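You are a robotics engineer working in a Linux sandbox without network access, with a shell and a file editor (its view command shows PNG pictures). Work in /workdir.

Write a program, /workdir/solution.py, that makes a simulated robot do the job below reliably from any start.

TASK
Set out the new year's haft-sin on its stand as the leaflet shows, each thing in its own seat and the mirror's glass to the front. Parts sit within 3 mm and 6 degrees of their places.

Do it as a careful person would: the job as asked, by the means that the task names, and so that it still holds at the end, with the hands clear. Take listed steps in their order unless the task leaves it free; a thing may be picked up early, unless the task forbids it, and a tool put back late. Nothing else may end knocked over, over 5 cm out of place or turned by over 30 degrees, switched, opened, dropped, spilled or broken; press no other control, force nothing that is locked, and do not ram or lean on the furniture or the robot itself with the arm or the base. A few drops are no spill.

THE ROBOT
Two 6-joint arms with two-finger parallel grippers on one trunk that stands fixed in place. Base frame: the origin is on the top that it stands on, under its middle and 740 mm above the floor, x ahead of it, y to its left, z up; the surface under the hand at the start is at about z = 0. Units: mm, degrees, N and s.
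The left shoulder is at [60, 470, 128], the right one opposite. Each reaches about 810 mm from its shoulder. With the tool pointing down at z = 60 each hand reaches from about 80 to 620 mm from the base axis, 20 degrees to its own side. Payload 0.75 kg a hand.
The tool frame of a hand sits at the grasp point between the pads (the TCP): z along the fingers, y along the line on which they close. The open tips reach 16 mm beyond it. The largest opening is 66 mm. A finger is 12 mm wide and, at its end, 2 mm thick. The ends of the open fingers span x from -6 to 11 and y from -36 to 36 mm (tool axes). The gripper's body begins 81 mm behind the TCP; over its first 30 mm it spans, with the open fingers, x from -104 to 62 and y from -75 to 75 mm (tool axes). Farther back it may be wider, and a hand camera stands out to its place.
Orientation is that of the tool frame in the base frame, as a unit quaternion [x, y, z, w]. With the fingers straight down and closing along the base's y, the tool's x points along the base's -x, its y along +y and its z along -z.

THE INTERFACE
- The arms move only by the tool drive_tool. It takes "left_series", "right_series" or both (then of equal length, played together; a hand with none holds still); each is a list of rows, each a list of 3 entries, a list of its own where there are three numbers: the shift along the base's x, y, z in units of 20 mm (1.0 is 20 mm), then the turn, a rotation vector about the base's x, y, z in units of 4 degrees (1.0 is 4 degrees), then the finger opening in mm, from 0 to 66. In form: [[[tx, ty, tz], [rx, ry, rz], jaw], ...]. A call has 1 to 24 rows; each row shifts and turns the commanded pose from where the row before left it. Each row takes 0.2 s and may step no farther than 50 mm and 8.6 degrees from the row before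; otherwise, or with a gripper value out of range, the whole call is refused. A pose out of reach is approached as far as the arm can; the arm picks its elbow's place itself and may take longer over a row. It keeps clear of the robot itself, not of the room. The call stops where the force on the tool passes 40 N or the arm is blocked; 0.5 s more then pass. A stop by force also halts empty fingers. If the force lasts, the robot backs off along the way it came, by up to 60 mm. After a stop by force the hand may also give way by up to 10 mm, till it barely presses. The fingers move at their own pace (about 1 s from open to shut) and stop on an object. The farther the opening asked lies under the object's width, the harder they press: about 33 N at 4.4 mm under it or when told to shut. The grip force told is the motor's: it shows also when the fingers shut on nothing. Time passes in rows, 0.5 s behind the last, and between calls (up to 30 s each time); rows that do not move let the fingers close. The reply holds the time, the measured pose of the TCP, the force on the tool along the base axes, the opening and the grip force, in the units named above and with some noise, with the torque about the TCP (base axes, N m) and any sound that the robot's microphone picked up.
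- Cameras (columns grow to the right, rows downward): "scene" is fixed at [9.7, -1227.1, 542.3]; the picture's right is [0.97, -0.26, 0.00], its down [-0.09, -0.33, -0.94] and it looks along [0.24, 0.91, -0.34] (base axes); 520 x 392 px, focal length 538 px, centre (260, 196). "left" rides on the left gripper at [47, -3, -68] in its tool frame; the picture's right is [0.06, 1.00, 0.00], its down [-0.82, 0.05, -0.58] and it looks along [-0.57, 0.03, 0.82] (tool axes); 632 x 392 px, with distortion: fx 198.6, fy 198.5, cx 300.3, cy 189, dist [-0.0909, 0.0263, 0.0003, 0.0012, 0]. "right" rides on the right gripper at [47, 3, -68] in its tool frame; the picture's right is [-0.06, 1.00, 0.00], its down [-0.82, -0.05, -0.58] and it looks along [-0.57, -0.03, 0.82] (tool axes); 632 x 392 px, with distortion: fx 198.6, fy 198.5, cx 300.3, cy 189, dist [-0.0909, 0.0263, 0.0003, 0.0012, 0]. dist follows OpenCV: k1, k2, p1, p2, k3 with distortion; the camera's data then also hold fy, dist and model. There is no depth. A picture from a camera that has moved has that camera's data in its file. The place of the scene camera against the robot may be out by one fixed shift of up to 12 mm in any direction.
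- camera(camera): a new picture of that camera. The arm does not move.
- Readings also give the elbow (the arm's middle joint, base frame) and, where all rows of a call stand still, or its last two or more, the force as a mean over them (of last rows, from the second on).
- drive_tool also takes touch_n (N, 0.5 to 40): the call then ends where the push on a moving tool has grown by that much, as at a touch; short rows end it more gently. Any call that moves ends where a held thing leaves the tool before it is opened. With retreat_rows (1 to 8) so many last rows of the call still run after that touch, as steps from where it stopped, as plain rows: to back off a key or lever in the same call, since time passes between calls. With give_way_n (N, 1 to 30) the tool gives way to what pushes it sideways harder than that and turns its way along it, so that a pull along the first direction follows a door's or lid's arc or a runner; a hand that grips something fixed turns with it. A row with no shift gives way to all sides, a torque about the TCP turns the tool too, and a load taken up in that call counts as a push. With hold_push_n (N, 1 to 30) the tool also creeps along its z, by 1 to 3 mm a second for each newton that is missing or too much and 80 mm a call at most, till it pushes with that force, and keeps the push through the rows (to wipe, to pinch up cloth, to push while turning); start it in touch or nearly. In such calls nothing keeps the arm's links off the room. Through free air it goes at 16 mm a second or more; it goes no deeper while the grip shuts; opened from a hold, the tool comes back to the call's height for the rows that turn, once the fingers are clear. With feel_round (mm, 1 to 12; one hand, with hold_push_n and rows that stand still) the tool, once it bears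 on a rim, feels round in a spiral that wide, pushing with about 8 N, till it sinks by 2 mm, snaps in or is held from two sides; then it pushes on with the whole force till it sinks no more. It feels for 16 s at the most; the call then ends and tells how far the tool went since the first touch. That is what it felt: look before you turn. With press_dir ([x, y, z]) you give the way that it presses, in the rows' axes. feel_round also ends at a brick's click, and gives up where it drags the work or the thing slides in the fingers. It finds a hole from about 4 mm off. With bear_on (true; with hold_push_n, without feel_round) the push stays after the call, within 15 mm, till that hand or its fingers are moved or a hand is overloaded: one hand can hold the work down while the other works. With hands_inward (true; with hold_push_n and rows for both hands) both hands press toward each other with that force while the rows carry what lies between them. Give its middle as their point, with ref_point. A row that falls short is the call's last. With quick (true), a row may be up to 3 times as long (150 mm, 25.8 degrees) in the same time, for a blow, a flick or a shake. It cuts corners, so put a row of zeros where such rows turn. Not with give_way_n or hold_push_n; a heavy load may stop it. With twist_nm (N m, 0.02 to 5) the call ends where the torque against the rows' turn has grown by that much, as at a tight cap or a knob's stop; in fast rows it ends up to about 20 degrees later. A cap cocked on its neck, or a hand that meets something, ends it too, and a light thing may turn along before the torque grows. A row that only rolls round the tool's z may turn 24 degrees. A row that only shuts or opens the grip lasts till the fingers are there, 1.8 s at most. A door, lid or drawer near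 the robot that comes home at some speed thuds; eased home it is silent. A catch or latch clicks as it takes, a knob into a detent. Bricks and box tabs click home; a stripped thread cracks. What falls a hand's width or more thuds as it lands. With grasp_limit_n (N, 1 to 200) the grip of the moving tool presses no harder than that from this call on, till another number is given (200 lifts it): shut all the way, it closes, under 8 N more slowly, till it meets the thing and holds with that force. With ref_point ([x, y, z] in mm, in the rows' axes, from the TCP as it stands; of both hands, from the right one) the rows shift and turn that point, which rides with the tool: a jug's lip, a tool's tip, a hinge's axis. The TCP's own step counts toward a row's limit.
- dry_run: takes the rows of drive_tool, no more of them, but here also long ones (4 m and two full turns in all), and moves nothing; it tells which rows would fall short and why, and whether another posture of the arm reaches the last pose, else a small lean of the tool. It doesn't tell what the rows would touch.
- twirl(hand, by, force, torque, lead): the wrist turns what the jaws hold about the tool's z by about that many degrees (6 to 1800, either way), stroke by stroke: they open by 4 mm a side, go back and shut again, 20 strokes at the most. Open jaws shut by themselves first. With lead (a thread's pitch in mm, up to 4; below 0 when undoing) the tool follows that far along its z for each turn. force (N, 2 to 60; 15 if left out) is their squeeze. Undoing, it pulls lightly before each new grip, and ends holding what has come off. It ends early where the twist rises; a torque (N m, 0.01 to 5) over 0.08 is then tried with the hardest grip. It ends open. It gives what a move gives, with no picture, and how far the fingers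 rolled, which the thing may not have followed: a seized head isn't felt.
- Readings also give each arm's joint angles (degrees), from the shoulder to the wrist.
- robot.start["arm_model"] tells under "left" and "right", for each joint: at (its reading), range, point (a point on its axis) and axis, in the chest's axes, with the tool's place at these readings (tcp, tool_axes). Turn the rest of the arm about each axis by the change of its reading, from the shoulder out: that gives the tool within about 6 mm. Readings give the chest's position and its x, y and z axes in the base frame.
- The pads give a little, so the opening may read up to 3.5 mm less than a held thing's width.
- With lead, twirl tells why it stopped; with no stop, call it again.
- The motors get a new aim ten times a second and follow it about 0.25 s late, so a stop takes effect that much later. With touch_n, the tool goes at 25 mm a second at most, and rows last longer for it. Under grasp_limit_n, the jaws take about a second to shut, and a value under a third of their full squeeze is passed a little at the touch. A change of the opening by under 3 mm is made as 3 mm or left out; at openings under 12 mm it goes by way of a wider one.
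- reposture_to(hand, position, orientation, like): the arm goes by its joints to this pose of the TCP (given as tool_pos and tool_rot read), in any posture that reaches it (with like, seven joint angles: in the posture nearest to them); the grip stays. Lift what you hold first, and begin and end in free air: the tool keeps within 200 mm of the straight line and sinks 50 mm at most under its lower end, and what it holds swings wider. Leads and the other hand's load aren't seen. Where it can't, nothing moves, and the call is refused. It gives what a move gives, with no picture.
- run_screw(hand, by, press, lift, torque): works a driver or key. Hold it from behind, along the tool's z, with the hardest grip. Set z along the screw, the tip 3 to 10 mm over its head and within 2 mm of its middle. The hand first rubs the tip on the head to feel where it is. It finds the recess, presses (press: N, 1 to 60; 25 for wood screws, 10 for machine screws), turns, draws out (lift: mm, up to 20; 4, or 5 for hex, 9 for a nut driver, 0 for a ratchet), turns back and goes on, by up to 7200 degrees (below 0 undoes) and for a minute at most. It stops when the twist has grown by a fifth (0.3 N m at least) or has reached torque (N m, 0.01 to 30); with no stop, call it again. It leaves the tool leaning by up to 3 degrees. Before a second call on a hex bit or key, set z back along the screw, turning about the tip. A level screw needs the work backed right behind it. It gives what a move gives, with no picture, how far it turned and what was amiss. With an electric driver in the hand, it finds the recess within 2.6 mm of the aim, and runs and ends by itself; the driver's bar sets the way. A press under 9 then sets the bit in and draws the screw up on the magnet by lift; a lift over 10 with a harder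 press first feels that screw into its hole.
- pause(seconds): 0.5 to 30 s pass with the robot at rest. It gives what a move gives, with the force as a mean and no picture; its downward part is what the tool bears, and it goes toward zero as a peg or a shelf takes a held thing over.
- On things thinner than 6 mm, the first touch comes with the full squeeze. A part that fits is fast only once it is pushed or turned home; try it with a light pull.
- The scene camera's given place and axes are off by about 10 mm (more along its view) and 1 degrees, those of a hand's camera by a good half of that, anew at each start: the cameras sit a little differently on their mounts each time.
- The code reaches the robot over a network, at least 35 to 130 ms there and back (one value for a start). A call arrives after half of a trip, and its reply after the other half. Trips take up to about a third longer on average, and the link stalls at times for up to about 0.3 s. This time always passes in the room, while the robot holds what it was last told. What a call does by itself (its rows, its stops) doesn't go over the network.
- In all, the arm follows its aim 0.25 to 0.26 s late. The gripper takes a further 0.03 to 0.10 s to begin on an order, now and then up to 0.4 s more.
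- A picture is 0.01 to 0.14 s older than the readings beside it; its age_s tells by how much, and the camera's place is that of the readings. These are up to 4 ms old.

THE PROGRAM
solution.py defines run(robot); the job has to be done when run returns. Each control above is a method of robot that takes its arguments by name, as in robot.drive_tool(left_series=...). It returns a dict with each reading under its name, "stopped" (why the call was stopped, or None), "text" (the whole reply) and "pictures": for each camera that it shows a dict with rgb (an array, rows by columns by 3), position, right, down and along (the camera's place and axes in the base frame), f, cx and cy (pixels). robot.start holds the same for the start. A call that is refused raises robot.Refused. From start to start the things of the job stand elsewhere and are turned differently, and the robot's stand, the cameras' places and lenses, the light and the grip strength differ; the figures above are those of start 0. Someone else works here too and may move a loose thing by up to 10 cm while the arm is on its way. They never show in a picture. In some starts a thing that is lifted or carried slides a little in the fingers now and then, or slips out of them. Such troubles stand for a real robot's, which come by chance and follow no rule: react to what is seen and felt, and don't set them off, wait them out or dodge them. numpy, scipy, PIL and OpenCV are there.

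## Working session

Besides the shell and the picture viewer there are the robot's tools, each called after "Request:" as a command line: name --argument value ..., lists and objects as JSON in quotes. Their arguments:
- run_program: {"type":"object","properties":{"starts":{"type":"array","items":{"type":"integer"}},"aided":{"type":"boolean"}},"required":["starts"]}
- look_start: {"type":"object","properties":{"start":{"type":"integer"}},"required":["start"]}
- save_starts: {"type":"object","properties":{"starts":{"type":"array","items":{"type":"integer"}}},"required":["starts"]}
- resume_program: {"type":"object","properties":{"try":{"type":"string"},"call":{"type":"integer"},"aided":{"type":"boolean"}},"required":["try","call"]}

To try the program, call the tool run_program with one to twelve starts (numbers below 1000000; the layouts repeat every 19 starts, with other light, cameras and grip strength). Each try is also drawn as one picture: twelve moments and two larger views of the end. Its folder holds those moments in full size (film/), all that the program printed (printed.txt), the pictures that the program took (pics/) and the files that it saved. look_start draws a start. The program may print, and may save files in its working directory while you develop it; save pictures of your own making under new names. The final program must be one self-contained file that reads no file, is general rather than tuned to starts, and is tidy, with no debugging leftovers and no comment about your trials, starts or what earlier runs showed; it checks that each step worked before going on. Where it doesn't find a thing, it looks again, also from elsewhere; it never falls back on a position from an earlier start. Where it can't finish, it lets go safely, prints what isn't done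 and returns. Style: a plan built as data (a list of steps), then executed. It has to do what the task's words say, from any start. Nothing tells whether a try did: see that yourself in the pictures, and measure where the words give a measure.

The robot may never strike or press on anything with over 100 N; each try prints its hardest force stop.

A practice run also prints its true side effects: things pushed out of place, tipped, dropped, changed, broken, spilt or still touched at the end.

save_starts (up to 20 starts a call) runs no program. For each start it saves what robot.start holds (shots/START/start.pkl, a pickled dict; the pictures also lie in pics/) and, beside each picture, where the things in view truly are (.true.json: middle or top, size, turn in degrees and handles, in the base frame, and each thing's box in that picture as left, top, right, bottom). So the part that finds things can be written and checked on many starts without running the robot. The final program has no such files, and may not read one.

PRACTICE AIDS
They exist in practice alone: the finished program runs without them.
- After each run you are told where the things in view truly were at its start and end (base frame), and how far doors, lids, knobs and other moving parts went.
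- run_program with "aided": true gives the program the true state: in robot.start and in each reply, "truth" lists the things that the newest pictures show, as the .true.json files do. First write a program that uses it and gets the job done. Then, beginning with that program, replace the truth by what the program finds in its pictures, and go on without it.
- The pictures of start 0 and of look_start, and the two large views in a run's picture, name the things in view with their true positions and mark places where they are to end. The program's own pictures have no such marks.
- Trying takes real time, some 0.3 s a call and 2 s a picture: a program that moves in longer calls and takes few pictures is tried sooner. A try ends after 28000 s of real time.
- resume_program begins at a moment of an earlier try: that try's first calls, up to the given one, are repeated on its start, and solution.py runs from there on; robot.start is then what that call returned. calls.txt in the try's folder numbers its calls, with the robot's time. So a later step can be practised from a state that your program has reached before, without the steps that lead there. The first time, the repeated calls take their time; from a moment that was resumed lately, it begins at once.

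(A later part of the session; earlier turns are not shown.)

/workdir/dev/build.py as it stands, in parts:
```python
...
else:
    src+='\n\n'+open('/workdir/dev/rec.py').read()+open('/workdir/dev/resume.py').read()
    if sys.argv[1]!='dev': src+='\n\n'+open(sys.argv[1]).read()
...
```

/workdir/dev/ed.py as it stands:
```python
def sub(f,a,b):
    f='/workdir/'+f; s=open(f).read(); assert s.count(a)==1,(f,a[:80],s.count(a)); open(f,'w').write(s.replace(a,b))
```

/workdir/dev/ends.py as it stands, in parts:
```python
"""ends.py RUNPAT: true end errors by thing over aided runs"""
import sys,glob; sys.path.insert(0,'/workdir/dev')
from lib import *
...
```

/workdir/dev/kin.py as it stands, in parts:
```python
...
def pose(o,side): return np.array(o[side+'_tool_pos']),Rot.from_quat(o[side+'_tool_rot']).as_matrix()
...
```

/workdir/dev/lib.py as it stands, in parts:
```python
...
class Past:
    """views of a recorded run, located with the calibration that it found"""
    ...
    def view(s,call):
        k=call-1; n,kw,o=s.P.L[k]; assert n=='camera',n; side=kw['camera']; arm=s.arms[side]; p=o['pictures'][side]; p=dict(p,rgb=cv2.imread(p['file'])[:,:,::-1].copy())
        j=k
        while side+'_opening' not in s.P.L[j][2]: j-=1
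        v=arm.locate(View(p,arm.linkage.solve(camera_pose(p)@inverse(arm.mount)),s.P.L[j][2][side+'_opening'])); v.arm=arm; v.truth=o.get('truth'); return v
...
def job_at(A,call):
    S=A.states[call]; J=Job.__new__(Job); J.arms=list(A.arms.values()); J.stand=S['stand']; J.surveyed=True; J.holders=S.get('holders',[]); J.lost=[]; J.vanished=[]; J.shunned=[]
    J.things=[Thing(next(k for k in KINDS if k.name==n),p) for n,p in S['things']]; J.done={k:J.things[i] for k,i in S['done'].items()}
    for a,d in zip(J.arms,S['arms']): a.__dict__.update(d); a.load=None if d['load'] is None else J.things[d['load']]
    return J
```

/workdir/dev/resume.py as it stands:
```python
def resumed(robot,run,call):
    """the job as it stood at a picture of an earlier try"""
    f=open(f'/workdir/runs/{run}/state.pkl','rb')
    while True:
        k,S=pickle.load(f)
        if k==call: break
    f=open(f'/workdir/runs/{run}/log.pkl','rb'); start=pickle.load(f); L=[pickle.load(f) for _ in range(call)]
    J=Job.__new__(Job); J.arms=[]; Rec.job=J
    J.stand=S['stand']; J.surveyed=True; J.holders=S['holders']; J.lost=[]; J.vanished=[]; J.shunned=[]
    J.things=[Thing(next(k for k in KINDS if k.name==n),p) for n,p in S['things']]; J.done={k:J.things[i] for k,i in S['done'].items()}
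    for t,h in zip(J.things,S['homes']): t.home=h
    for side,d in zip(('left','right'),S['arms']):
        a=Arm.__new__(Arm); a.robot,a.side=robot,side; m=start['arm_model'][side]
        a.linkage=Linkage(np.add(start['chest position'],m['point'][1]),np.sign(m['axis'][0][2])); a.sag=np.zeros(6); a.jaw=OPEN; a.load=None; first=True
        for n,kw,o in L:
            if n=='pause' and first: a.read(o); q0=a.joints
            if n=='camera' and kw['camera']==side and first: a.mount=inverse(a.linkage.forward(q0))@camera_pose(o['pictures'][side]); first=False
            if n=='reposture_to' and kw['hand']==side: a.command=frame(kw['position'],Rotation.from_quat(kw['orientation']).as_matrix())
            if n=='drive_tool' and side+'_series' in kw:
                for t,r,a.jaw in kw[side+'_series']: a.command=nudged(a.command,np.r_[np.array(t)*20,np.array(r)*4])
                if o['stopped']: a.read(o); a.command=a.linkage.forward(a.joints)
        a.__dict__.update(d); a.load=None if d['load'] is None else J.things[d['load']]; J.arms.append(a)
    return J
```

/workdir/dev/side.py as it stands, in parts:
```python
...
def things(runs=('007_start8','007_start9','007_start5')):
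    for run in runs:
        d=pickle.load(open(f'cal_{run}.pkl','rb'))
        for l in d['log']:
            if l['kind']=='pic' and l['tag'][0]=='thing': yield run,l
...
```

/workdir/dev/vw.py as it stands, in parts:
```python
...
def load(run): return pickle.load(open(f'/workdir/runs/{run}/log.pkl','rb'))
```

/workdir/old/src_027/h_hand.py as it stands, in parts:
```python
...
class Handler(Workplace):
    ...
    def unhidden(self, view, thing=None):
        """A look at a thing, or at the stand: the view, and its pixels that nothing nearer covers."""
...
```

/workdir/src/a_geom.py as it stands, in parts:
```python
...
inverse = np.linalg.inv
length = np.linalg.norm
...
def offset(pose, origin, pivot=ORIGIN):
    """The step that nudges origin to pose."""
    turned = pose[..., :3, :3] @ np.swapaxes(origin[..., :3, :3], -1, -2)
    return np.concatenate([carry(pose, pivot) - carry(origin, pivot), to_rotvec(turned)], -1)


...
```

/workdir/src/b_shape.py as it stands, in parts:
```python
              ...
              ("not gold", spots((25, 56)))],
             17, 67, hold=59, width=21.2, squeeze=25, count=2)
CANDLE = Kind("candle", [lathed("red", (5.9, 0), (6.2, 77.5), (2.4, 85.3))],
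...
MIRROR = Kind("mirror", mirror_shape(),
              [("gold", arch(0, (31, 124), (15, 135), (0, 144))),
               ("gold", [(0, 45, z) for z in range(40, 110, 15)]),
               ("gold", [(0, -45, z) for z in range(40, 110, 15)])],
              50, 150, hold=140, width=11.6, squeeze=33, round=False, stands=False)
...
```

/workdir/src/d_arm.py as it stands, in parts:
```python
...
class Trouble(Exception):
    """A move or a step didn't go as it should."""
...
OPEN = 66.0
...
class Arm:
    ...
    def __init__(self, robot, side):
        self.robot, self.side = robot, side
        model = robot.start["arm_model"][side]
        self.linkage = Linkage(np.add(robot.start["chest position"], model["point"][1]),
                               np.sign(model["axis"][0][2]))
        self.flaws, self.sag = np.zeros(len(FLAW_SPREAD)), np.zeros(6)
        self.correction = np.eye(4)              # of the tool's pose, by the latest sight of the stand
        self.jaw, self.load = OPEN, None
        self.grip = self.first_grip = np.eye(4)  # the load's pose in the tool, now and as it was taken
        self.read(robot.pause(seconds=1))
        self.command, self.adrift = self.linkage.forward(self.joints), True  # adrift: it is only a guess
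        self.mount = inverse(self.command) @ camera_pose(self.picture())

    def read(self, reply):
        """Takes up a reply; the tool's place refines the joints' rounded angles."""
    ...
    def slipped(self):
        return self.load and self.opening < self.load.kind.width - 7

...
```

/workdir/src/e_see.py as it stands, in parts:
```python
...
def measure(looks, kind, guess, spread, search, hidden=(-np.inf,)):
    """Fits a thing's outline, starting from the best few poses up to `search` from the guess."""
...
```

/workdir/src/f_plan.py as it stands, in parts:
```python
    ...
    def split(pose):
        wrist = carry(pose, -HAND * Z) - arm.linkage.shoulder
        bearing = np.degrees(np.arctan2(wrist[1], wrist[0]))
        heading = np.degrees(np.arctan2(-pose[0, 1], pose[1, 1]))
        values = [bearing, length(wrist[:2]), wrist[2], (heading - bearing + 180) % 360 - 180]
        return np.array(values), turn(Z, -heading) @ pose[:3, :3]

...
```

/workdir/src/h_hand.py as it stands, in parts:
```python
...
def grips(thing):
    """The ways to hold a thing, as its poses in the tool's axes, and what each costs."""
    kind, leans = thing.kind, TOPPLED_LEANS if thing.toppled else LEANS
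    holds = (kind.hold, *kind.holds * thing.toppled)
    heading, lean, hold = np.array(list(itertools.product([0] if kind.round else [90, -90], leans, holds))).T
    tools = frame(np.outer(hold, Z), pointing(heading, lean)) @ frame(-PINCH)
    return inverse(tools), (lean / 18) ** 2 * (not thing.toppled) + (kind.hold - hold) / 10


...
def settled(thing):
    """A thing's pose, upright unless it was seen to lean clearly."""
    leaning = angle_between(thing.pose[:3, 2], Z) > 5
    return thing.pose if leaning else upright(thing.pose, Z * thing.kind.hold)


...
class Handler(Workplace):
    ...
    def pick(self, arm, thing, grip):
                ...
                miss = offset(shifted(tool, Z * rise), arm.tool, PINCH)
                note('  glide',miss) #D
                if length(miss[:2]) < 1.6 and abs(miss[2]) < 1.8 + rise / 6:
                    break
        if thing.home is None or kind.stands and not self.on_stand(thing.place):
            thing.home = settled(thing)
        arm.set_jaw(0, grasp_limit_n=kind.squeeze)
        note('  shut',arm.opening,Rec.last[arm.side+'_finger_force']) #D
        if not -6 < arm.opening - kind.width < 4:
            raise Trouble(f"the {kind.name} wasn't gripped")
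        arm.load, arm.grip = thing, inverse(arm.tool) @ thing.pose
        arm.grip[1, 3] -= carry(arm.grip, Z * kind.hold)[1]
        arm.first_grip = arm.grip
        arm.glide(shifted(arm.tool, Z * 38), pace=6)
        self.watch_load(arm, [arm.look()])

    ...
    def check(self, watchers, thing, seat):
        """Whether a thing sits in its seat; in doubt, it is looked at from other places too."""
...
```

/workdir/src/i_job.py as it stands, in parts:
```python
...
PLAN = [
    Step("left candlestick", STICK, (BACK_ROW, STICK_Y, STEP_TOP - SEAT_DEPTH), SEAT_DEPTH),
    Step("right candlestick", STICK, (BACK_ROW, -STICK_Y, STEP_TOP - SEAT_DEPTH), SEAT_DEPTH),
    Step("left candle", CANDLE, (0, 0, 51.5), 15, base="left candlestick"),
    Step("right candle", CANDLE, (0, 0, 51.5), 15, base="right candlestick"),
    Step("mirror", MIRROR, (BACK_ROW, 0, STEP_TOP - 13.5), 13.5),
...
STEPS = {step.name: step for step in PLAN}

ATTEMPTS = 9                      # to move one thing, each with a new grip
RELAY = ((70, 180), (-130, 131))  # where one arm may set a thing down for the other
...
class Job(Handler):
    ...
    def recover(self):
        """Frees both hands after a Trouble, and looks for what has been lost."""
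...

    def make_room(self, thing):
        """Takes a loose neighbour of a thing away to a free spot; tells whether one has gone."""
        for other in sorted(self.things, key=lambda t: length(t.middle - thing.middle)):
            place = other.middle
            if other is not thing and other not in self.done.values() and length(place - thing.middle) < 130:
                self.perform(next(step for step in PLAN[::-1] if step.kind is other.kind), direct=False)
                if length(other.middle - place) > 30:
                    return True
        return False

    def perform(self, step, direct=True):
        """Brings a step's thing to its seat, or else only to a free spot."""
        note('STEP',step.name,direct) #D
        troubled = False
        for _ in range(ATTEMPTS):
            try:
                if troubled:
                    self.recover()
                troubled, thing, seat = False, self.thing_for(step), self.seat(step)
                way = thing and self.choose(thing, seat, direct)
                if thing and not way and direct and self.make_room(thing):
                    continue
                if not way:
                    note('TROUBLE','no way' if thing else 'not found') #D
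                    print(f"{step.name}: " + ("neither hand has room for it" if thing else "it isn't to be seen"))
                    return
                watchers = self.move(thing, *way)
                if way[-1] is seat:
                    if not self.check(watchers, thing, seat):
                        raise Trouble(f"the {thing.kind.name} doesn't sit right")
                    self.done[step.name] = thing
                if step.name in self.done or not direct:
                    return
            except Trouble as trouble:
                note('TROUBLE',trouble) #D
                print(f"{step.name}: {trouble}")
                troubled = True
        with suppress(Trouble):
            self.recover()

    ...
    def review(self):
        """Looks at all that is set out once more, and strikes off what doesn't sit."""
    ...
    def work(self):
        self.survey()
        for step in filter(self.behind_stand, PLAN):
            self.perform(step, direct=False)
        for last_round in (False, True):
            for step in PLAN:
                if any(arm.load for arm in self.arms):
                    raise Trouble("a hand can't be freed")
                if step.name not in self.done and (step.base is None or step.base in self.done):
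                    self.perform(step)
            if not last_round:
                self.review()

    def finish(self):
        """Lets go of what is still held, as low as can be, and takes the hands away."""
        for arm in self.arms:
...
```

View /workdir/v/a.png

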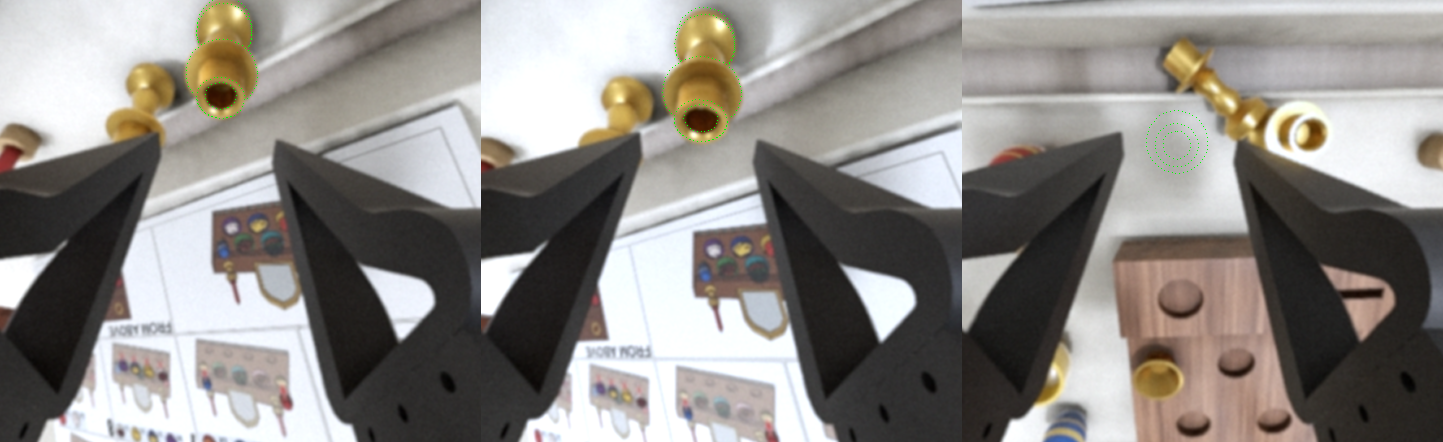

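```bash
cd /workdir; cat > /tmp/inhand.py <<'E'
import re,glob,sys,numpy as np
np.set_printoptions(precision=1,suppress=True,linewidth=200)
R={}
for d in sorted(glob.glob('runs/02[48]_*')+glob.glob('runs/03*')):
    ls=open(d+'/dbg.txt').read().splitlines()
    for i,l in enumerate(ls):
        m=re.search(r'choose (.*?) (left|right) \S+ direct \w+ lean (\d+)',l)
        if m: cur=m.groups()
        if ' shut ' in l and ' load ' in ls[i+1] and ' glide ' in ls[i-1]:
            g=np.array(re.findall(r'\[([^\]]*)\]',ls[i-1])[0].split(),float); b=re.findall(r'\[([^\]]*)\]',ls[i+1]); o=np.array(b[0].split(),float); p=np.array(b[1].split(),float)
            R.setdefault(cur[0],[]).append((d[5:],cur[1][0],int(cur[2]),g[2],*p,*o[:3],float(l.split()[2])))
for k,v in R.items():
    a=np.array([x[3:] for x in v if x[2]<50 or k=='mirror']); print(k.ljust(14),len(a),'glide dz, inhand xyz, change xyz, width: mean',a.mean(0),'sd',a.std(0))
for x in R['candlestick']: print(*x[:3],np.array(x[3:]))
E
python /tmp/inhand.py; grep -A1 " shut " runs/031_start35/dbg.txt | grep " load" | cut -c1-140 | head
```

```text
blue egg       22 glide dz, inhand xyz, change xyz, width: mean [-0.2  3.5  0.1  9.3  0.2  0.1 -1.4 35.6] sd [0.6 0.7 0.4 1.3 0.5 0.4 0.5 0.6]
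candlestick    40 glide dz, inhand xyz, change xyz, width: mean [-0.3  3.1  0.1 10.7 -0.2  0.1 -0.1 20.1] sd [0.5 0.9 0.1 1.  0.3 0.1 0.3 0.3]
candle         35 glide dz, inhand xyz, change xyz, width: mean [-0.1  2.3  0.1 10.  -0.4  0.1 -0.7 11.4] sd [0.8 1.6 0.1 1.3 0.4 0.1 0.5 0.6]
oleaster bowl  17 glide dz, inhand xyz, change xyz, width: mean [-0.4  3.8  0.1 11.8  0.2  0.1 -0.2 55.2] sd [0.7 0.9 0.1 0.8 0.4 0.1 0.3 0.6]
sprout bowl    14 glide dz, inhand xyz, change xyz, width: mean [-0.4  3.8  0.2 11.4  0.1  0.2 -0.4 55. ] sd [0.6 0.9 0.1 0.6 0.3 0.1 0.3 0.5]
pudding bowl   17 glide dz, inhand xyz, change xyz, width: mean [ 0.   3.6  0.2 11.1  0.   0.2 -0.1 54.9] sd [0.6 1.1 0.1 1.1 0.4 0.1 0.3 0.4]
red egg        16 glide dz, inhand xyz, change xyz, width: mean [-0.3  3.5  0.   9.6  0.3  0.  -1.3 35.8] sd [0.5 0.6 0.5 1.3 0.5 0.5 0.4 0.7]
purple bowl    14 glide dz, inhand xyz, change xyz, width: mean [-0.3  3.6  0.1 11.5  0.2  0.1  0.  54.9] sd [0.4 0.6 0.1 0.5 0.4 0.1 0.2 1. ]
coin bowl      16 glide dz, inhand xyz, change xyz, width: mean [-0.   3.7  0.2 11.3  0.1  0.2 -0.1 54.8] sd [0.5 0.4 0.1 0.8 0.2 0.1 0.2 0.3]
yellow bowl    17 glide dz, inhand xyz, change xyz, width: mean [-0.4  3.4  0.2 11.6 -0.   0.2 -0.1 55. ] sd [0.5 0.6 0.1 0.6 0.1 0.1 0.2 0.8]
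sumac bowl     12 glide dz, inhand xyz, change xyz, width: mean [-0.3  3.5  0.1 11.8 -0.1  0.1 -0.1 55.1] sd [0.7 0.5 0.1 0.9 0.6 0.1 0.3 0.6]
garlic         14 glide dz, inhand xyz, change xyz, width: mean [-0.3  2.4  0.1 10.5 -0.6  0.1  0.1 38.1] sd [0.5 1.6 0.2 1.2 1.3 0.2 0.9 0.8]
apple          13 glide dz, inhand xyz, change xyz, width: mean [-0.2  3.2  0.  11.1 -0.1  0.   0.1 40.3] sd [0.7 0.8 0.3 0.7 0.4 0.3 0.3 0.4]
024_start1 l 5 [-0.4  5.   0.4 11.7 -0.2  0.4 -0.3 19.7]
024_start1 r 20 [ 0.   3.3  0.2  9.7  0.4  0.2 -0.5 20.2]
024_start10 l 5 [-0.2  3.8  0.2  8.6  0.3  0.2  0.1 20.3]
024_start10 l 20 [-1.2  4.   0.2 11.8 -0.   0.2 -0.3 20.3]
024_start6 l 25 [-0.6  2.6  0.1 10.4 -0.1  0.1 -0.3 19.6]
024_start6 l 30 [-0.6  2.8  0.1 11.1 -0.7  0.1 -0.1 19.9]
024_start8 l 45 [ 0.7  3.1  0.  11.8 -0.3  0.  -0.1 20. ]
024_start8 l 0 [-0.2  2.6 -0.  11.5  0.  -0.  -0.  20. ]
024_start8 r 5 [ 0.3  3.8  0.1 11.8 -0.1  0.1  0.2 20. ]
028_start12 l 30 [-0.5  3.2  0.1 10.9  0.1  0.1 -0.2 20. ]
028_start12 l 0 [-1.   4.5  0.2 11.1  0.3  0.2 -0.2 19.6]
028_start12 r 10 [ 0.6  1.6  0.1 10.  -0.3  0.1  1.1 20.5]
028_start13 l 15 [-0.1  2.3  0.2 10.9 -0.4  0.2  0.7 19.9]
028_start13 l 5 [-0.1  2.1  0.2 10.  -0.2  0.2  0.4 20.4]
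028_start13 r 5 [-0.1  2.4  0.   8.8 -0.3  0.   0.1 19.9]
028_start14 l 5 [ 0.1  3.2  0.2 10.9 -0.3  0.2  0.3 19.6]
028_start14 r 25 [-0.8  2.1  0.1  9.5 -0.   0.1 -0.4 19.6]
028_start15 l 10 [ 0.9  2.1  0.1  9.4 -0.2  0.1  0.  19.6]
028_start15 l 10 [-0.8  3.2  0.1 11.6 -0.3  0.1 -0.  20.2]
028_start15 r 5 [-0.1  3.4  0.2 12.2  0.1  0.2 -0.1 20. ]
030_start16 l 20 [-1.1  3.5 -0.1 11.7 -0.1 -0.1  0.1 20.4]
030_start16 r 30 [ 0.   4.  -0.  11.7  0.2 -0.  -0.2 20.4]
030_start16 l 30 [-0.3  3.7 -0.1 12.4  0.6 -0.1 -0.6 20.4]
030_start16 r 60 [-0.   5.   0.  12.1 -0.   0.   0.6 20. ]
030_start16 r 60 [-5.9  3.5 -0.  12.7 -1.9 -0.   0.1 19.6]
030_start17 l 30 [-0.9  3.1  0.  10.5 -0.2  0.  -0.  20.5]
030_start17 l 5 [-0.2  4.4  0.1 11.3  0.2  0.1 -0.3 20.1]
030_start17 r 5 [-0.4  4.1  0.1 12.2 -0.5  0.1  0.1 20.5]
030_start18 l 15 [-0.2  3.4  0.1 10.6 -0.3  0.1 -0.2 20.2]
030_start18 r 30 [-0.3  3.4 -0.1  9.9 -0.5 -0.1 -0.2 19.7]
030_start5 l 10 [-0.1  2.4  0.2  8.8 -0.3  0.2 -0.2 20.2]
030_start5 l 25 [ 0.3  2.9  0.3 11.1  0.2  0.3 -0.4 20.2]
031_start24 l 15 [ 0.4  3.   0.4  9.7 -0.4  0.4  0.1 20.3]
031_start24 l 10 [-0.8  2.2  0.5 10.1 -0.2  0.5 -0.4 20.2]
031_start24 l 25 [-1.3  4.3  0.2 11.2  0.1  0.2 -0.9 20.3]
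031_start35 l 25 [-0.   2.8 -0.  10.4 -0.2 -0.  -0.1 20. ]
031_start36 l 30 [-0.8  3.9  0.1 11.3  0.2  0.1 -0.2 20.1]
031_start36 l 10 [-1.   3.3  0.2 12.5 -1.   0.2  0.2 19.5]
031_start36 r 10 [-0.6  0.9  0.2  8.9 -0.9  0.2  0.2 20.4]
031_start37 l 15 [ 0.4  2.1  0.1 10.5 -0.7  0.1 -0.2 20. ]
031_start37 r 30 [-1.1  4.3  0.  11.3 -0.3  0.  -0.3 19.8]
031_start37 r 10 [-0.8  2.5  0.   9.7 -0.2  0.  -0.4 19.5]
192/419   load 0.74 139 119/119 [-0.17 -0.01 -0.08  0.2  -0.34 -0.11] [ 2.76 -0.01 10.38] T 527,65,42 t1
253/533   load 0.98 80 74/73 [-0.73  0.03 -1.24 -0.12  0.15  0.1 ] [-0.01  0.03  8.59] T 511,-65,48 t0
354/702   load 0.55 61 43/45 [-2.13  0.13  0.68  0.1   0.69 -0.13] [ 1.71  0.13 11.44] T -3,-153,37 t180
378/777   load 0.98 258 163/164 [ 0.33  0.14 -0.17  0.05  0.05 -0.05] [ 4.56  0.14 12.61] T 18,-176,37 t0
402/821   load 0.66 152 107/109 [ 0.07  0.18 -0.14 -0.01  0.39  0.01] [ 3.56  0.18 12.01] T 147,90,36 t0
424/876   load 0.69 152 94/99 [ 0.22  0.31 -0.04  0.6   0.45 -0.17] [ 1.63  0.31 11.44] T 184,50,35 t3
446/913   load 0.77 188 143/146 [ 0.1   0.12 -0.56  0.36  0.15 -0.11] [ 4.47  0.12 12.11] T 367,-414,37 t1
470/978   load 0.92 147 111/119 [ 0.27 -0.95 -1.2  -0.76  0.3  -0.02] [ 3.26 -0.95  7.95] T 255,240,43 t2
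489/1027   load 0.94 150 113/111 [ 1.07 -0.54 -1.84 -0.13 -0.36 -0.02] [ 3.87 -0.54  8.93] T 253,232,43 t0
512/1071   load 0.97 152 121/121 [ 0.5   0.26 -2.08  0.43 -0.51 -0.02] [ 4.02  0.26 10.09] T 133,25,37 t1
```

```bash
cd /workdir; f=runs/031_start24/dbg.txt; a=$(grep -n "STEP mirror" $f | head -1 | cut -d: -f1); grep " found mirror" $f; sed -n "$a,+32p" $f | grep -v route | cut -c1-190; echo; grep -n "TROUBLE\|choose" runs/031_start37/dbg.txt | cut -c1-140
```

```text
75/120   found mirror [ 504.52 -179.67    5.44] 0.78
230/415   found mirror [ 503.81 -179.42    4.53] 0.53
239/433   found mirror [ 503.12 -179.48    4.63] 0.53
221/394 STEP mirror True
221/394 choose mirror right 15.38 direct True lean 50.00 [411.9  106.24  28.  ] [0. 0. 1.]
223/400   watch mirror 0.92 188 0.09 [-1.04  1.47 -0.08 -0.18  0.2   0.05] [ 502.99 -178.64    5.35] T 505,-175,6 t0
223/400   stance [2.3] [ 15.7   23.84  83.92  56.8   65.61 -92.17]
226/408   watch mirror 0.44 38 0.00 [-0.46  0.   -0.    0.09  0.05  2.54] [ 502.42 -178.4     5.35] T 505,-175,6 t0
226/408 TROUBLE the mirror isn't where it was
230/415     cand mirror [ 503.81 -179.42    4.53] 0.53 0.53 1.00 252
230/415   found mirror [ 503.81 -179.42    4.53] 0.53
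230/415 choose mirror right 15.39 direct True lean 50.00 [411.9  106.24  28.  ] [0. 0. 1.]
232/418   watch mirror 0.95 194 0.09 [-1.17  0.7   0.82 -0.02 -0.24  0.19] [ 503.22 -178.75    5.34] T 505,-175,6 t0
232/418   stance [2.3] [ 15.68  23.79  84.    56.82  65.49 -92.12]
235/426   watch mirror 0.49 43 0.00 [-0.41  0.   -0.    0.06  0.07  2.39] [ 502.65 -178.61    5.34] T 505,-175,6 t0
235/426 TROUBLE the mirror isn't where it was
239/433     cand mirror [ 503.12 -179.48    4.63] 0.53 0.53 0.99 250
239/433   found mirror [ 503.12 -179.48    4.63] 0.53
239/433 choose mirror right 15.39 direct True lean 50.00 [411.9  106.24  28.  ] [0. 0. 1.]
241/437   watch mirror 0.95 195 0.08 [-0.67  0.58  0.67 -0.1  -0.3   0.27] [ 503.18 -179.15    5.3 ] T 505,-175,6 t0
241/437   stance [2.3] [ 15.65  23.79  84.02  56.82  65.51 -92.15]
244/443   watch mirror 0.88 76 0.00 [ 1.09 -0.   -0.    0.11  0.04  0.02] [ 504.16 -178.89    5.3 ] T 505,-175,6 t0
244/443   stance [2.29] [ 15.61  23.99  83.68  56.77  65.63 -92.08]
245/445   glide [-0.08  0.78  2.25  0.2   0.02 -0.04]
246/445   watch mirror 0.92 102 0.00 [-0.22  0.   -0.   -0.   -0.04 -0.05] [ 504.04 -178.89    5.3 ] T 505,-175,6 t0
247/447   glide [-1.25  0.33 -0.73  0.11  0.33  0.03]

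178:78/122 choose blue egg left 9.37 direct False lean 15.00 [158. -20.   0.] [0. 0. 1.]
200:100/189 choose candlestick left 0.74 direct True lean 15.00 [412.07 136.75  33.  ] [0. 0. 1.]
227:121/220 choose candlestick right 5.38 direct True lean 30.00 [ 414.94 -107.43   33.  ] [0. 0. 1.]
244:137/251 TROUBLE FORCED candlestick 5 [ 415.04 -109.    120.45] 0.00 T 412,-112,33 t0
245:137/251 TROUBLE forced slip
251:144/262 choose candlestick right 0.32 direct True lean 10.00 [ 414.94 -107.43   33.  ] [0. 0. 1.]
289:174/312 choose candle left 9.32 direct True lean 40.00 [411.96 137.01  84.61] [0. 0. 1.]
303:189/343 TROUBLE FORCED candle 23 [412.33 142.34 202.78] 0.00 T 358,153,22 t90
304:189/343 TROUBLE forced slip
310:196/355 choose coin bowl left 7.40 direct False lean 0.00 [114.  68.   0.] [0. 0. 1.]
322:208/382 TROUBLE FORCED coin bowl 6 [362.63 233.65 104.82] 0.00 T 365,240,6 t0
323:208/382 TROUBLE forced slip
329:215/393 choose coin bowl left 7.38 direct False lean 0.00 [114.  68.   0.] [0. 0. 1.]
349:233/433 TROUBLE no way
351:233/433 choose candle right 1.32 direct True lean 20.00 [ 415.73 -106.49   85.25] [0. 0. 1.]
383:257/481 choose mirror right 6.92 direct True lean 30.00 [413.5   14.66  28.  ] [0. 0. 1.]
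418:287/530 choose oleaster bowl right 0.63 direct True lean 5.00 [334.4  -62.28  15.2 ] [0. 0. 1.]
431:301/556 TROUBLE FORCED oleaster bowl 1 [ 163.1  -209.89   82.38] 0.00 T 135,-219,-12 t55
432:301/556 TROUBLE forced slip
438:308/568 choose oleaster bowl right 8.56 direct False lean 40.00 [ 158. -130.    0.] [0. 0. 1.]
460:326/612 choose oleaster bowl right 0.63 direct True lean 5.00 [334.4  -62.28  15.2 ] [0. 0. 1.]
494:351/649 choose sprout bowl left 1.16 direct True lean 15.00 [333.51  13.72  15.2 ] [0. 0. 1.]
526:380/704 choose pudding bowl right 7.29 direct True lean 20.00 [332.62  89.71  15.2 ] [0. 0. 1.]
539:395/734 TROUBLE FORCED pudding bowl 15 [ 349.64 -134.86  172.14] 0.00 T 364,-257,6 t180
540:395/734 TROUBLE forced slip
555:409/790 choose pudding bowl right 35.09 direct False lean 140.00 [ 79.99 -98.01  29.28] [ 0.71  0.71 -0.03]
586:432/878 choose pudding bowl right 11.60 direct False lean 50.00 [ 92. -86.   0.] [0. 0. 1.]
592:435/888 TROUBLE the pudding bowl lies otherwise than it seemed
593:435/888 choose pudding bowl left 4.02 direct True lean 15.00 [332.62  89.71  15.2 ] [0. 0. 1.]
631:467/946 choose blue egg right 1.37 direct True lean 0.00 [ 339.08 -128.23   29.  ] [0. 0. 1.]
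660:491/990 choose red egg left 2.56 direct True lean 0.00 [335.74 155.75  29.  ] [0. 0. 1.]
674:505/1017 TROUBLE FORCED red egg 13 [417.4  239.16 101.42] 0.00 T 382,272,-10 t107
675:505/1017 TROUBLE forced slip
681:512/1027 choose red egg left 17.58 direct False lean 60.00 [114. -42.   0.] [0. 0. 1.]
702:535/1104 choose red egg left 2.84 direct True lean 0.00 [335.74 155.75  29.  ] [0. 0. 1.]
740:564/1149 choose purple bowl right 10.15 direct False lean 40.00 [136. -64.   0.] [0. 0. 1.]
748:567/1160 TROUBLE the purple bowl lies otherwise than it seemed
749:567/1160 choose purple bowl right 0.54 direct True lean 0.00 [ 264.86 -101.1    15.2 ] [0. 0. 1.]
761:579/1182 TROUBLE FORCED purple bowl 10 [ 456.42 -255.8   173.39] 0.00 T 454,-264,6 t0
762:579/1182 TROUBLE forced slip
768:586/1196 choose purple bowl right 0.56 direct True lean 0.00 [ 264.86 -101.1    15.2 ] [0. 0. 1.]
805:615/1251 choose coin bowl right 1.44 direct True lean 10.00 [263.96 -25.1   15.2 ] [0. 0. 1.]
840:641/1288 choose yellow bowl left 0.35 direct True lean 0.00 [263.07  50.89  15.2 ] [0. 0. 1.]
853:656/1317 TROUBLE FORCED yellow bowl 13 [262.87  54.47  85.22] 0.00 T 242,83,23 t0
854:656/1317 TROUBLE forced slip
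860:663/1328 choose yellow bowl left 0.35 direct True lean 0.00 [263.07  50.89  15.2 ] [0. 0. 1.]
887:683/1364 choose sumac bowl right 5.25 direct True lean 25.00 [262.17 126.89  15.2 ] [0. 0. 1.]
900:698/1395 TROUBLE FORCED sumac bowl 16 [115.79 -68.22 119.1 ] 0.00 
901:698/1395 TROUBLE forced slip
960:792/1571 TROUBLE not found
962:792/1571 choose garlic right 0.01 direct True lean 0.00 [ 265.19 -100.62   26.83] [0. 0. 1.]
974:805/1601 TROUBLE FORCED garlic 15 [ 372.84 -149.76  141.58] 0.00 
975:805/1601 TROUBLE forced slip
1040:898/1804 choose garlic right 0.00 direct True lean 0.00 [ 265.19 -100.62   26.83] [0. 0. 1.]
1046:900/1815 TROUBLE the garlic isn't where it was
1105:981/1973 choose garlic right 0.00 direct True lean 0.00 [ 265.19 -100.62   26.83] [0. 0. 1.]
1119:994/2009 TROUBLE FORCED garlic 19 [ 280.98 -108.95  141.94] 0.00 
1120:994/2009 TROUBLE forced slip
1135:1009/2076 TROUBLE no way
1137:1009/2076 choose apple left 0.01 direct True lean 0.00 [262.84  50.89  26.68] [0. 0. 1.]
1192:1041/2149 TROUBLE no way
1241:1117/2283 TROUBLE not found
1243:1117/2283 TROUBLE no way
```

View /workdir/runs/031_start37/film.png

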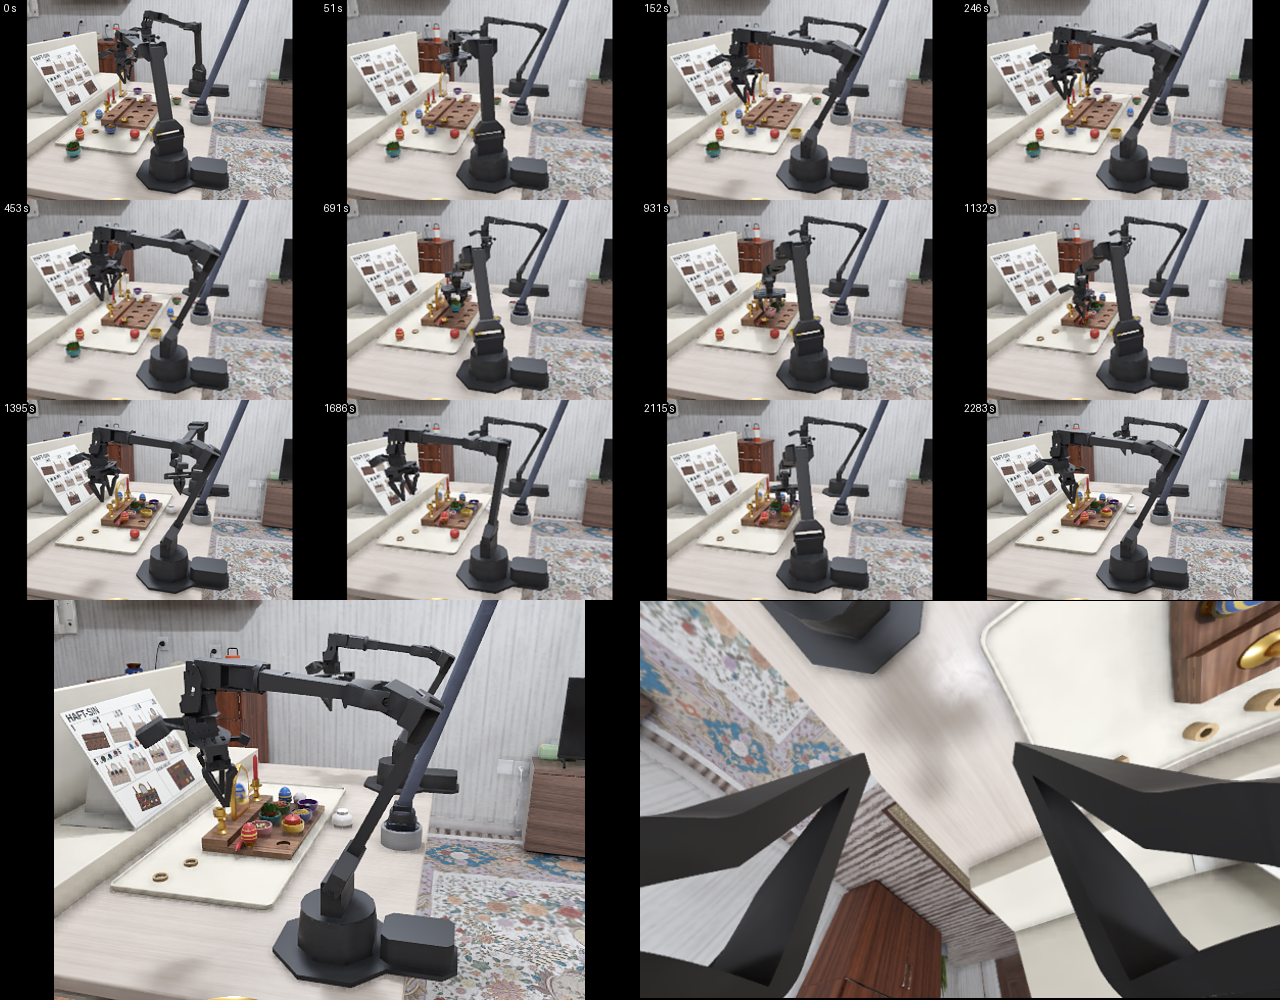

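```bash
cd /workdir; python - <<'E'
import sys; sys.path.insert(0,'dev')
from ed import sub
sub('src/b_shape.py','17, 67, hold=59, width=21.2, squeeze=25, count=2)','17, 67, hold=61, width=21.2, squeeze=25, count=2, holds=(24,))')
sub('src/h_hand.py','''    holds = (kind.hold, *kind.holds * thing.toppled)
    heading, lean, hold = np.array(list(itertools.product([0] if kind.round else [90, -90], leans, holds))).T
''','''    ways = list(itertools.product([0] if kind.round else [90, -90], leans, [kind.hold]))
    ways += [(0, lean, hold) for lean in leans for hold in kind.holds if 60 <= abs(lean) <= 120]
    heading, lean, hold = np.array(ways).T
''')
sub('src/h_hand.py','''        if not -6 < arm.opening - kind.width < 4:
            raise Trouble(f"the {kind.name} wasn't gripped")
        arm.load, arm.grip = thing, inverse(arm.tool) @ thing.pose
''','''        if not -9 < arm.opening - kind.width < 4:
            self.lost.append(thing)
            raise Trouble(f"the {kind.name} wasn't gripped")
        arm.load, arm.grip, arm.clamped = thing, inverse(arm.tool) @ thing.pose, arm.opening
''')
sub('src/d_arm.py','''        return self.load and self.opening < self.load.kind.width - 7''','''        return self.load and self.opening < max(self.clamped - 6, 2)''')
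sub('src/d_arm.py','''        self.jaw, self.load = OPEN, None
''','''        self.jaw = self.clamped = OPEN           # the opening asked for, and that at which the load was gripped
        self.load = None
''')
sub('src/i_job.py','''        """Takes a loose neighbour of a thing away to a free spot; tells whether one has gone."""
        for other in sorted(self.things, key=lambda t: length(t.middle - thing.middle)):
            place = other.middle
            if other is not thing and other not in self.done.values() and length(place - thing.middle) < 130:
                self.perform(next(step for step in PLAN[::-1] if step.kind is other.kind), direct=False)
                if length(other.middle - place) > 30:
                    return True
        return False
''','''        """Takes a neighbour of a thing to a free spot, a loose one if that will do; tells whether one has gone."""
        done = self.done
        fixed = [thing, seat.base] + [self.seat(STEPS[name]).base for name in done]
        near = [t for t in self.things if t.kind.stands and t not in fixed and length(t.middle - thing.middle) < 110]
        for other in sorted(near, key=lambda t: length(t.middle - thing.middle) + 40 * (t in done.values())):
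            place, self.done = other.middle, {name: t for name, t in done.items() if t is not other}
            self.perform(next(step for step in PLAN[::-1] if step.kind is other.kind), direct=False)
            if length(other.middle - place) > 10:
                return True
        self.done = done
        return False

    def fell_home(self, step):
        """Whether a step's thing, lost over its seat and seen nowhere else, has fallen into that seat."""
        seat = self.seat(step)
        for thing in self.vanished:
            near = length((thing.place - seat.pose[:3, 3])[:2]) < 60
            if thing.kind is step.kind and near and self.check([], thing, seat):
                self.vanished.remove(thing)
                self.things.append(thing)
                self.done[step.name] = thing
                return True
        return False
''')
sub('src/i_job.py','def make_room(self, thing):','def make_room(self, thing, seat):')
sub('src/i_job.py','self.make_room(thing):','self.make_room(thing, seat):')
sub('src/i_job.py','''                    self.recover()
                troubled, thing''','''                    self.recover()
                    if self.fell_home(step):
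                        return
                troubled, thing''')
sub('src/i_job.py','''        for last_round in (False, True):
            for step in PLAN:''','''        for _ in range(ROUNDS):
            for step in PLAN:''')
sub('src/i_job.py','''            if not last_round:
                self.review()
''','''            self.review()
            if len(self.done) == len(PLAN):
                return
''')
sub('src/i_job.py','''ATTEMPTS = 9 ''','''ROUNDS = 3                        # through the plan, while something is left to do
ATTEMPTS = 9 ''')
sub('dev/resume.py','a.jaw=OPEN;','a.jaw=OPEN; a.clamped=0;')
E
cat > /tmp/edge.py <<'E'
import sys; sys.path.insert(0,'/workdir/dev')
import lib
from lib import *
for d in sorted(glob.glob('/workdir/runs/02[78]_*')+glob.glob('/workdir/runs/03*')):
    A=Past(d[14:]); ls=A.txt.splitlines()
    for i,l in enumerate(ls):
        if 'watch mirror' in l and (ls[i+1].find('stance')<0 or 'route' not in ls[i+2]):
            c=int(l.split('/')[0]); J=job_at(A,c); v=A.view(c)
            if v.jaw>50: continue
            th=[t for t in J.things if t.kind is MIRROR][0]; looks=[J.unhidden(v,th)]; out=[]
            for sp,se in (([8,.05,.05,.01,.3,4],[10,0,0,0,0,0]),([8,.05,.05,.01,.3,.2],[10,0,0,0,0,0]),([8,.05,.05,.01,.3,1],[10,0,0,0,0,1.5])):
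                f=measure(looks,MIRROR,settled(th),sp,se); o=offset(f.pose,th.pose,Z*140); out.append('%.2f %3d x%5.1f yaw%5.1f'%(f.share,f.merit,o[0],o[5]))
            print(d[14:],c,' | '.join(out))
E
python /tmp/edge.py
```

```text
027_start11 273 0.57  66 x  1.8 yaw -1.1 | 0.63  61 x  1.5 yaw -0.1 | 0.66  74 x  2.0 yaw -1.4
027_start11 275 0.82  77 x -0.0 yaw  0.4 | 0.69  74 x  0.1 yaw  0.1 | 0.83  76 x -0.0 yaw  0.4
027_start2 242 0.88  83 x  1.1 yaw -0.1 | 0.89  84 x  1.0 yaw -0.0 | 0.90  84 x  1.1 yaw -0.2
027_start2 244 0.97  94 x  0.5 yaw -0.2 | 0.97  93 x  0.4 yaw -0.0 | 0.94  94 x  0.4 yaw  0.0
027_start3 248 0.93  80 x  0.7 yaw  0.3 | 0.91  79 x  0.8 yaw  0.1 | 0.91  80 x  0.7 yaw  0.3
027_start3 250 0.88  92 x  0.5 yaw  0.0 | 0.88  92 x  0.5 yaw  0.0 | 0.90  93 x  0.5 yaw  0.0
027_start7 251 0.88  79 x  0.4 yaw  0.5 | 0.87  77 x  0.6 yaw  0.1 | 0.88  79 x  0.4 yaw  0.4
027_start7 253 0.85  86 x  0.4 yaw -0.5 | 0.79  85 x  0.2 yaw -0.1 | 0.85  86 x  0.4 yaw -0.4
028_start12 231 0.93  66 x  0.1 yaw  0.0 | 0.94  67 x  0.1 yaw  0.0 | 0.93  65 x  0.1 yaw  0.0
028_start12 233 0.79  83 x -0.2 yaw -0.5 | 0.75  81 x -0.3 yaw -0.2 | 0.79  85 x -0.2 yaw -0.5
028_start13 235 0.71  70 x -1.0 yaw -0.2 | 0.73  70 x -1.0 yaw -0.1 | 0.75  78 x -0.7 yaw -1.0
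028_start13 238 0.71  80 x  0.1 yaw -0.3 | 0.69  79 x  0.0 yaw -0.1 | 0.75  82 x  0.1 yaw -0.3
028_start14 206 0.92  89 x -0.0 yaw  0.2 | 0.93  89 x  0.0 yaw  0.1 | 0.92  89 x -0.0 yaw  0.2
028_start14 208 0.95 103 x -0.4 yaw  0.0 | 0.96 103 x -0.4 yaw  0.0 | 0.95 102 x -0.4 yaw  0.0
028_start15 221 0.86  74 x  0.1 yaw -0.2 | 0.86  72 x  0.1 yaw -0.1 | 0.86  74 x  0.1 yaw -0.2
028_start15 223 0.95  76 x -0.1 yaw -0.1 | 0.93  76 x -0.1 yaw -0.0 | 0.95  76 x -0.1 yaw -0.1
030_start16 214 0.92  84 x  1.2 yaw  0.9 | 0.87  78 x  1.4 yaw  0.2 | 0.92  83 x  1.2 yaw  0.8
030_start16 216 0.89  87 x  0.1 yaw  0.2 | 0.87  87 x  0.2 yaw  0.0 | 0.87  87 x  0.1 yaw  0.2
030_start16 272 0.93  83 x  1.0 yaw  1.2 | 0.78  72 x  1.3 yaw  0.1 | 0.93  81 x  1.1 yaw  1.0
030_start16 274 0.86  89 x -0.1 yaw -0.1 | 0.86  89 x -0.1 yaw -0.0 | 0.86  89 x -0.1 yaw -0.1
030_start17 262 0.94  85 x -0.6 yaw  0.6 | 0.90  82 x -0.5 yaw  0.2 | 0.95  85 x -0.6 yaw  0.5
030_start17 264 0.89  93 x  0.2 yaw -0.0 | 0.89  93 x  0.2 yaw -0.0 | 0.89  93 x  0.2 yaw -0.0
030_start18 223 0.86  76 x -0.3 yaw -0.8 | 0.83  76 x -0.5 yaw -0.3 | 0.74  76 x -0.4 yaw -0.5
030_start18 225 0.75  89 x  0.3 yaw -0.2 | 0.75  88 x  0.3 yaw -0.1 | 0.76  89 x  0.3 yaw -0.2
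030_start5 216 0.90  62 x  0.5 yaw -0.3 | 0.88  62 x  0.4 yaw -0.0 | 0.88  62 x  0.5 yaw -0.3
030_start5 218 0.94  87 x  0.2 yaw -0.2 | 0.96  86 x  0.1 yaw -0.0 | 0.94  87 x  0.2 yaw -0.1
030_start5 234 0.91  64 x  0.5 yaw -0.6 | 0.91  63 x  0.3 yaw -0.1 | 0.91  65 x  0.4 yaw -0.5
030_start5 236 0.95  85 x -0.4 yaw -0.1 | 0.99  85 x -0.5 yaw -0.0 | 0.96  85 x -0.4 yaw -0.1
031_start24 226 0.95  72 x  0.9 yaw -0.4 | 0.95  71 x  0.8 yaw -0.1 | 0.95  72 x  0.9 yaw -0.4
031_start24 235 0.95  76 x  0.9 yaw -0.3 | 0.95  75 x  0.9 yaw -0.1 | 0.95  76 x  0.9 yaw -0.3
031_start24 244 0.96  73 x  0.8 yaw -0.0 | 0.96  73 x  0.8 yaw -0.0 | 0.96  73 x  0.8 yaw -0.0
031_start24 246 0.97  93 x -0.3 yaw -0.2 | 0.97  95 x -0.4 yaw -0.0 | 0.97  95 x -0.3 yaw -0.2
031_start35 286 0.78  70 x  0.6 yaw  0.1 | 0.77  70 x  0.6 yaw  0.0 | 0.75  68 x  0.6 yaw  0.1
031_start35 289 0.82  84 x -0.4 yaw -0.1 | 0.84  87 x -0.4 yaw -0.0 | 0.84  85 x -0.4 yaw -0.1
031_start36 256 0.90  81 x -1.1 yaw  0.5 | 0.93  80 x -0.9 yaw  0.1 | 0.92  81 x -1.0 yaw  0.4
031_start36 258 0.86  91 x  0.2 yaw -0.3 | 0.89  91 x  0.1 yaw -0.1 | 0.88  91 x  0.2 yaw -0.3
031_start37 262 0.94  81 x -0.5 yaw -0.3 | 0.91  80 x -0.6 yaw -0.1 | 0.93  81 x -0.6 yaw -0.3
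031_start37 264 0.89  91 x -0.1 yaw  0.1 | 0.87  90 x -0.1 yaw  0.0 | 0.89  91 x -0.1 yaw  0.1
```

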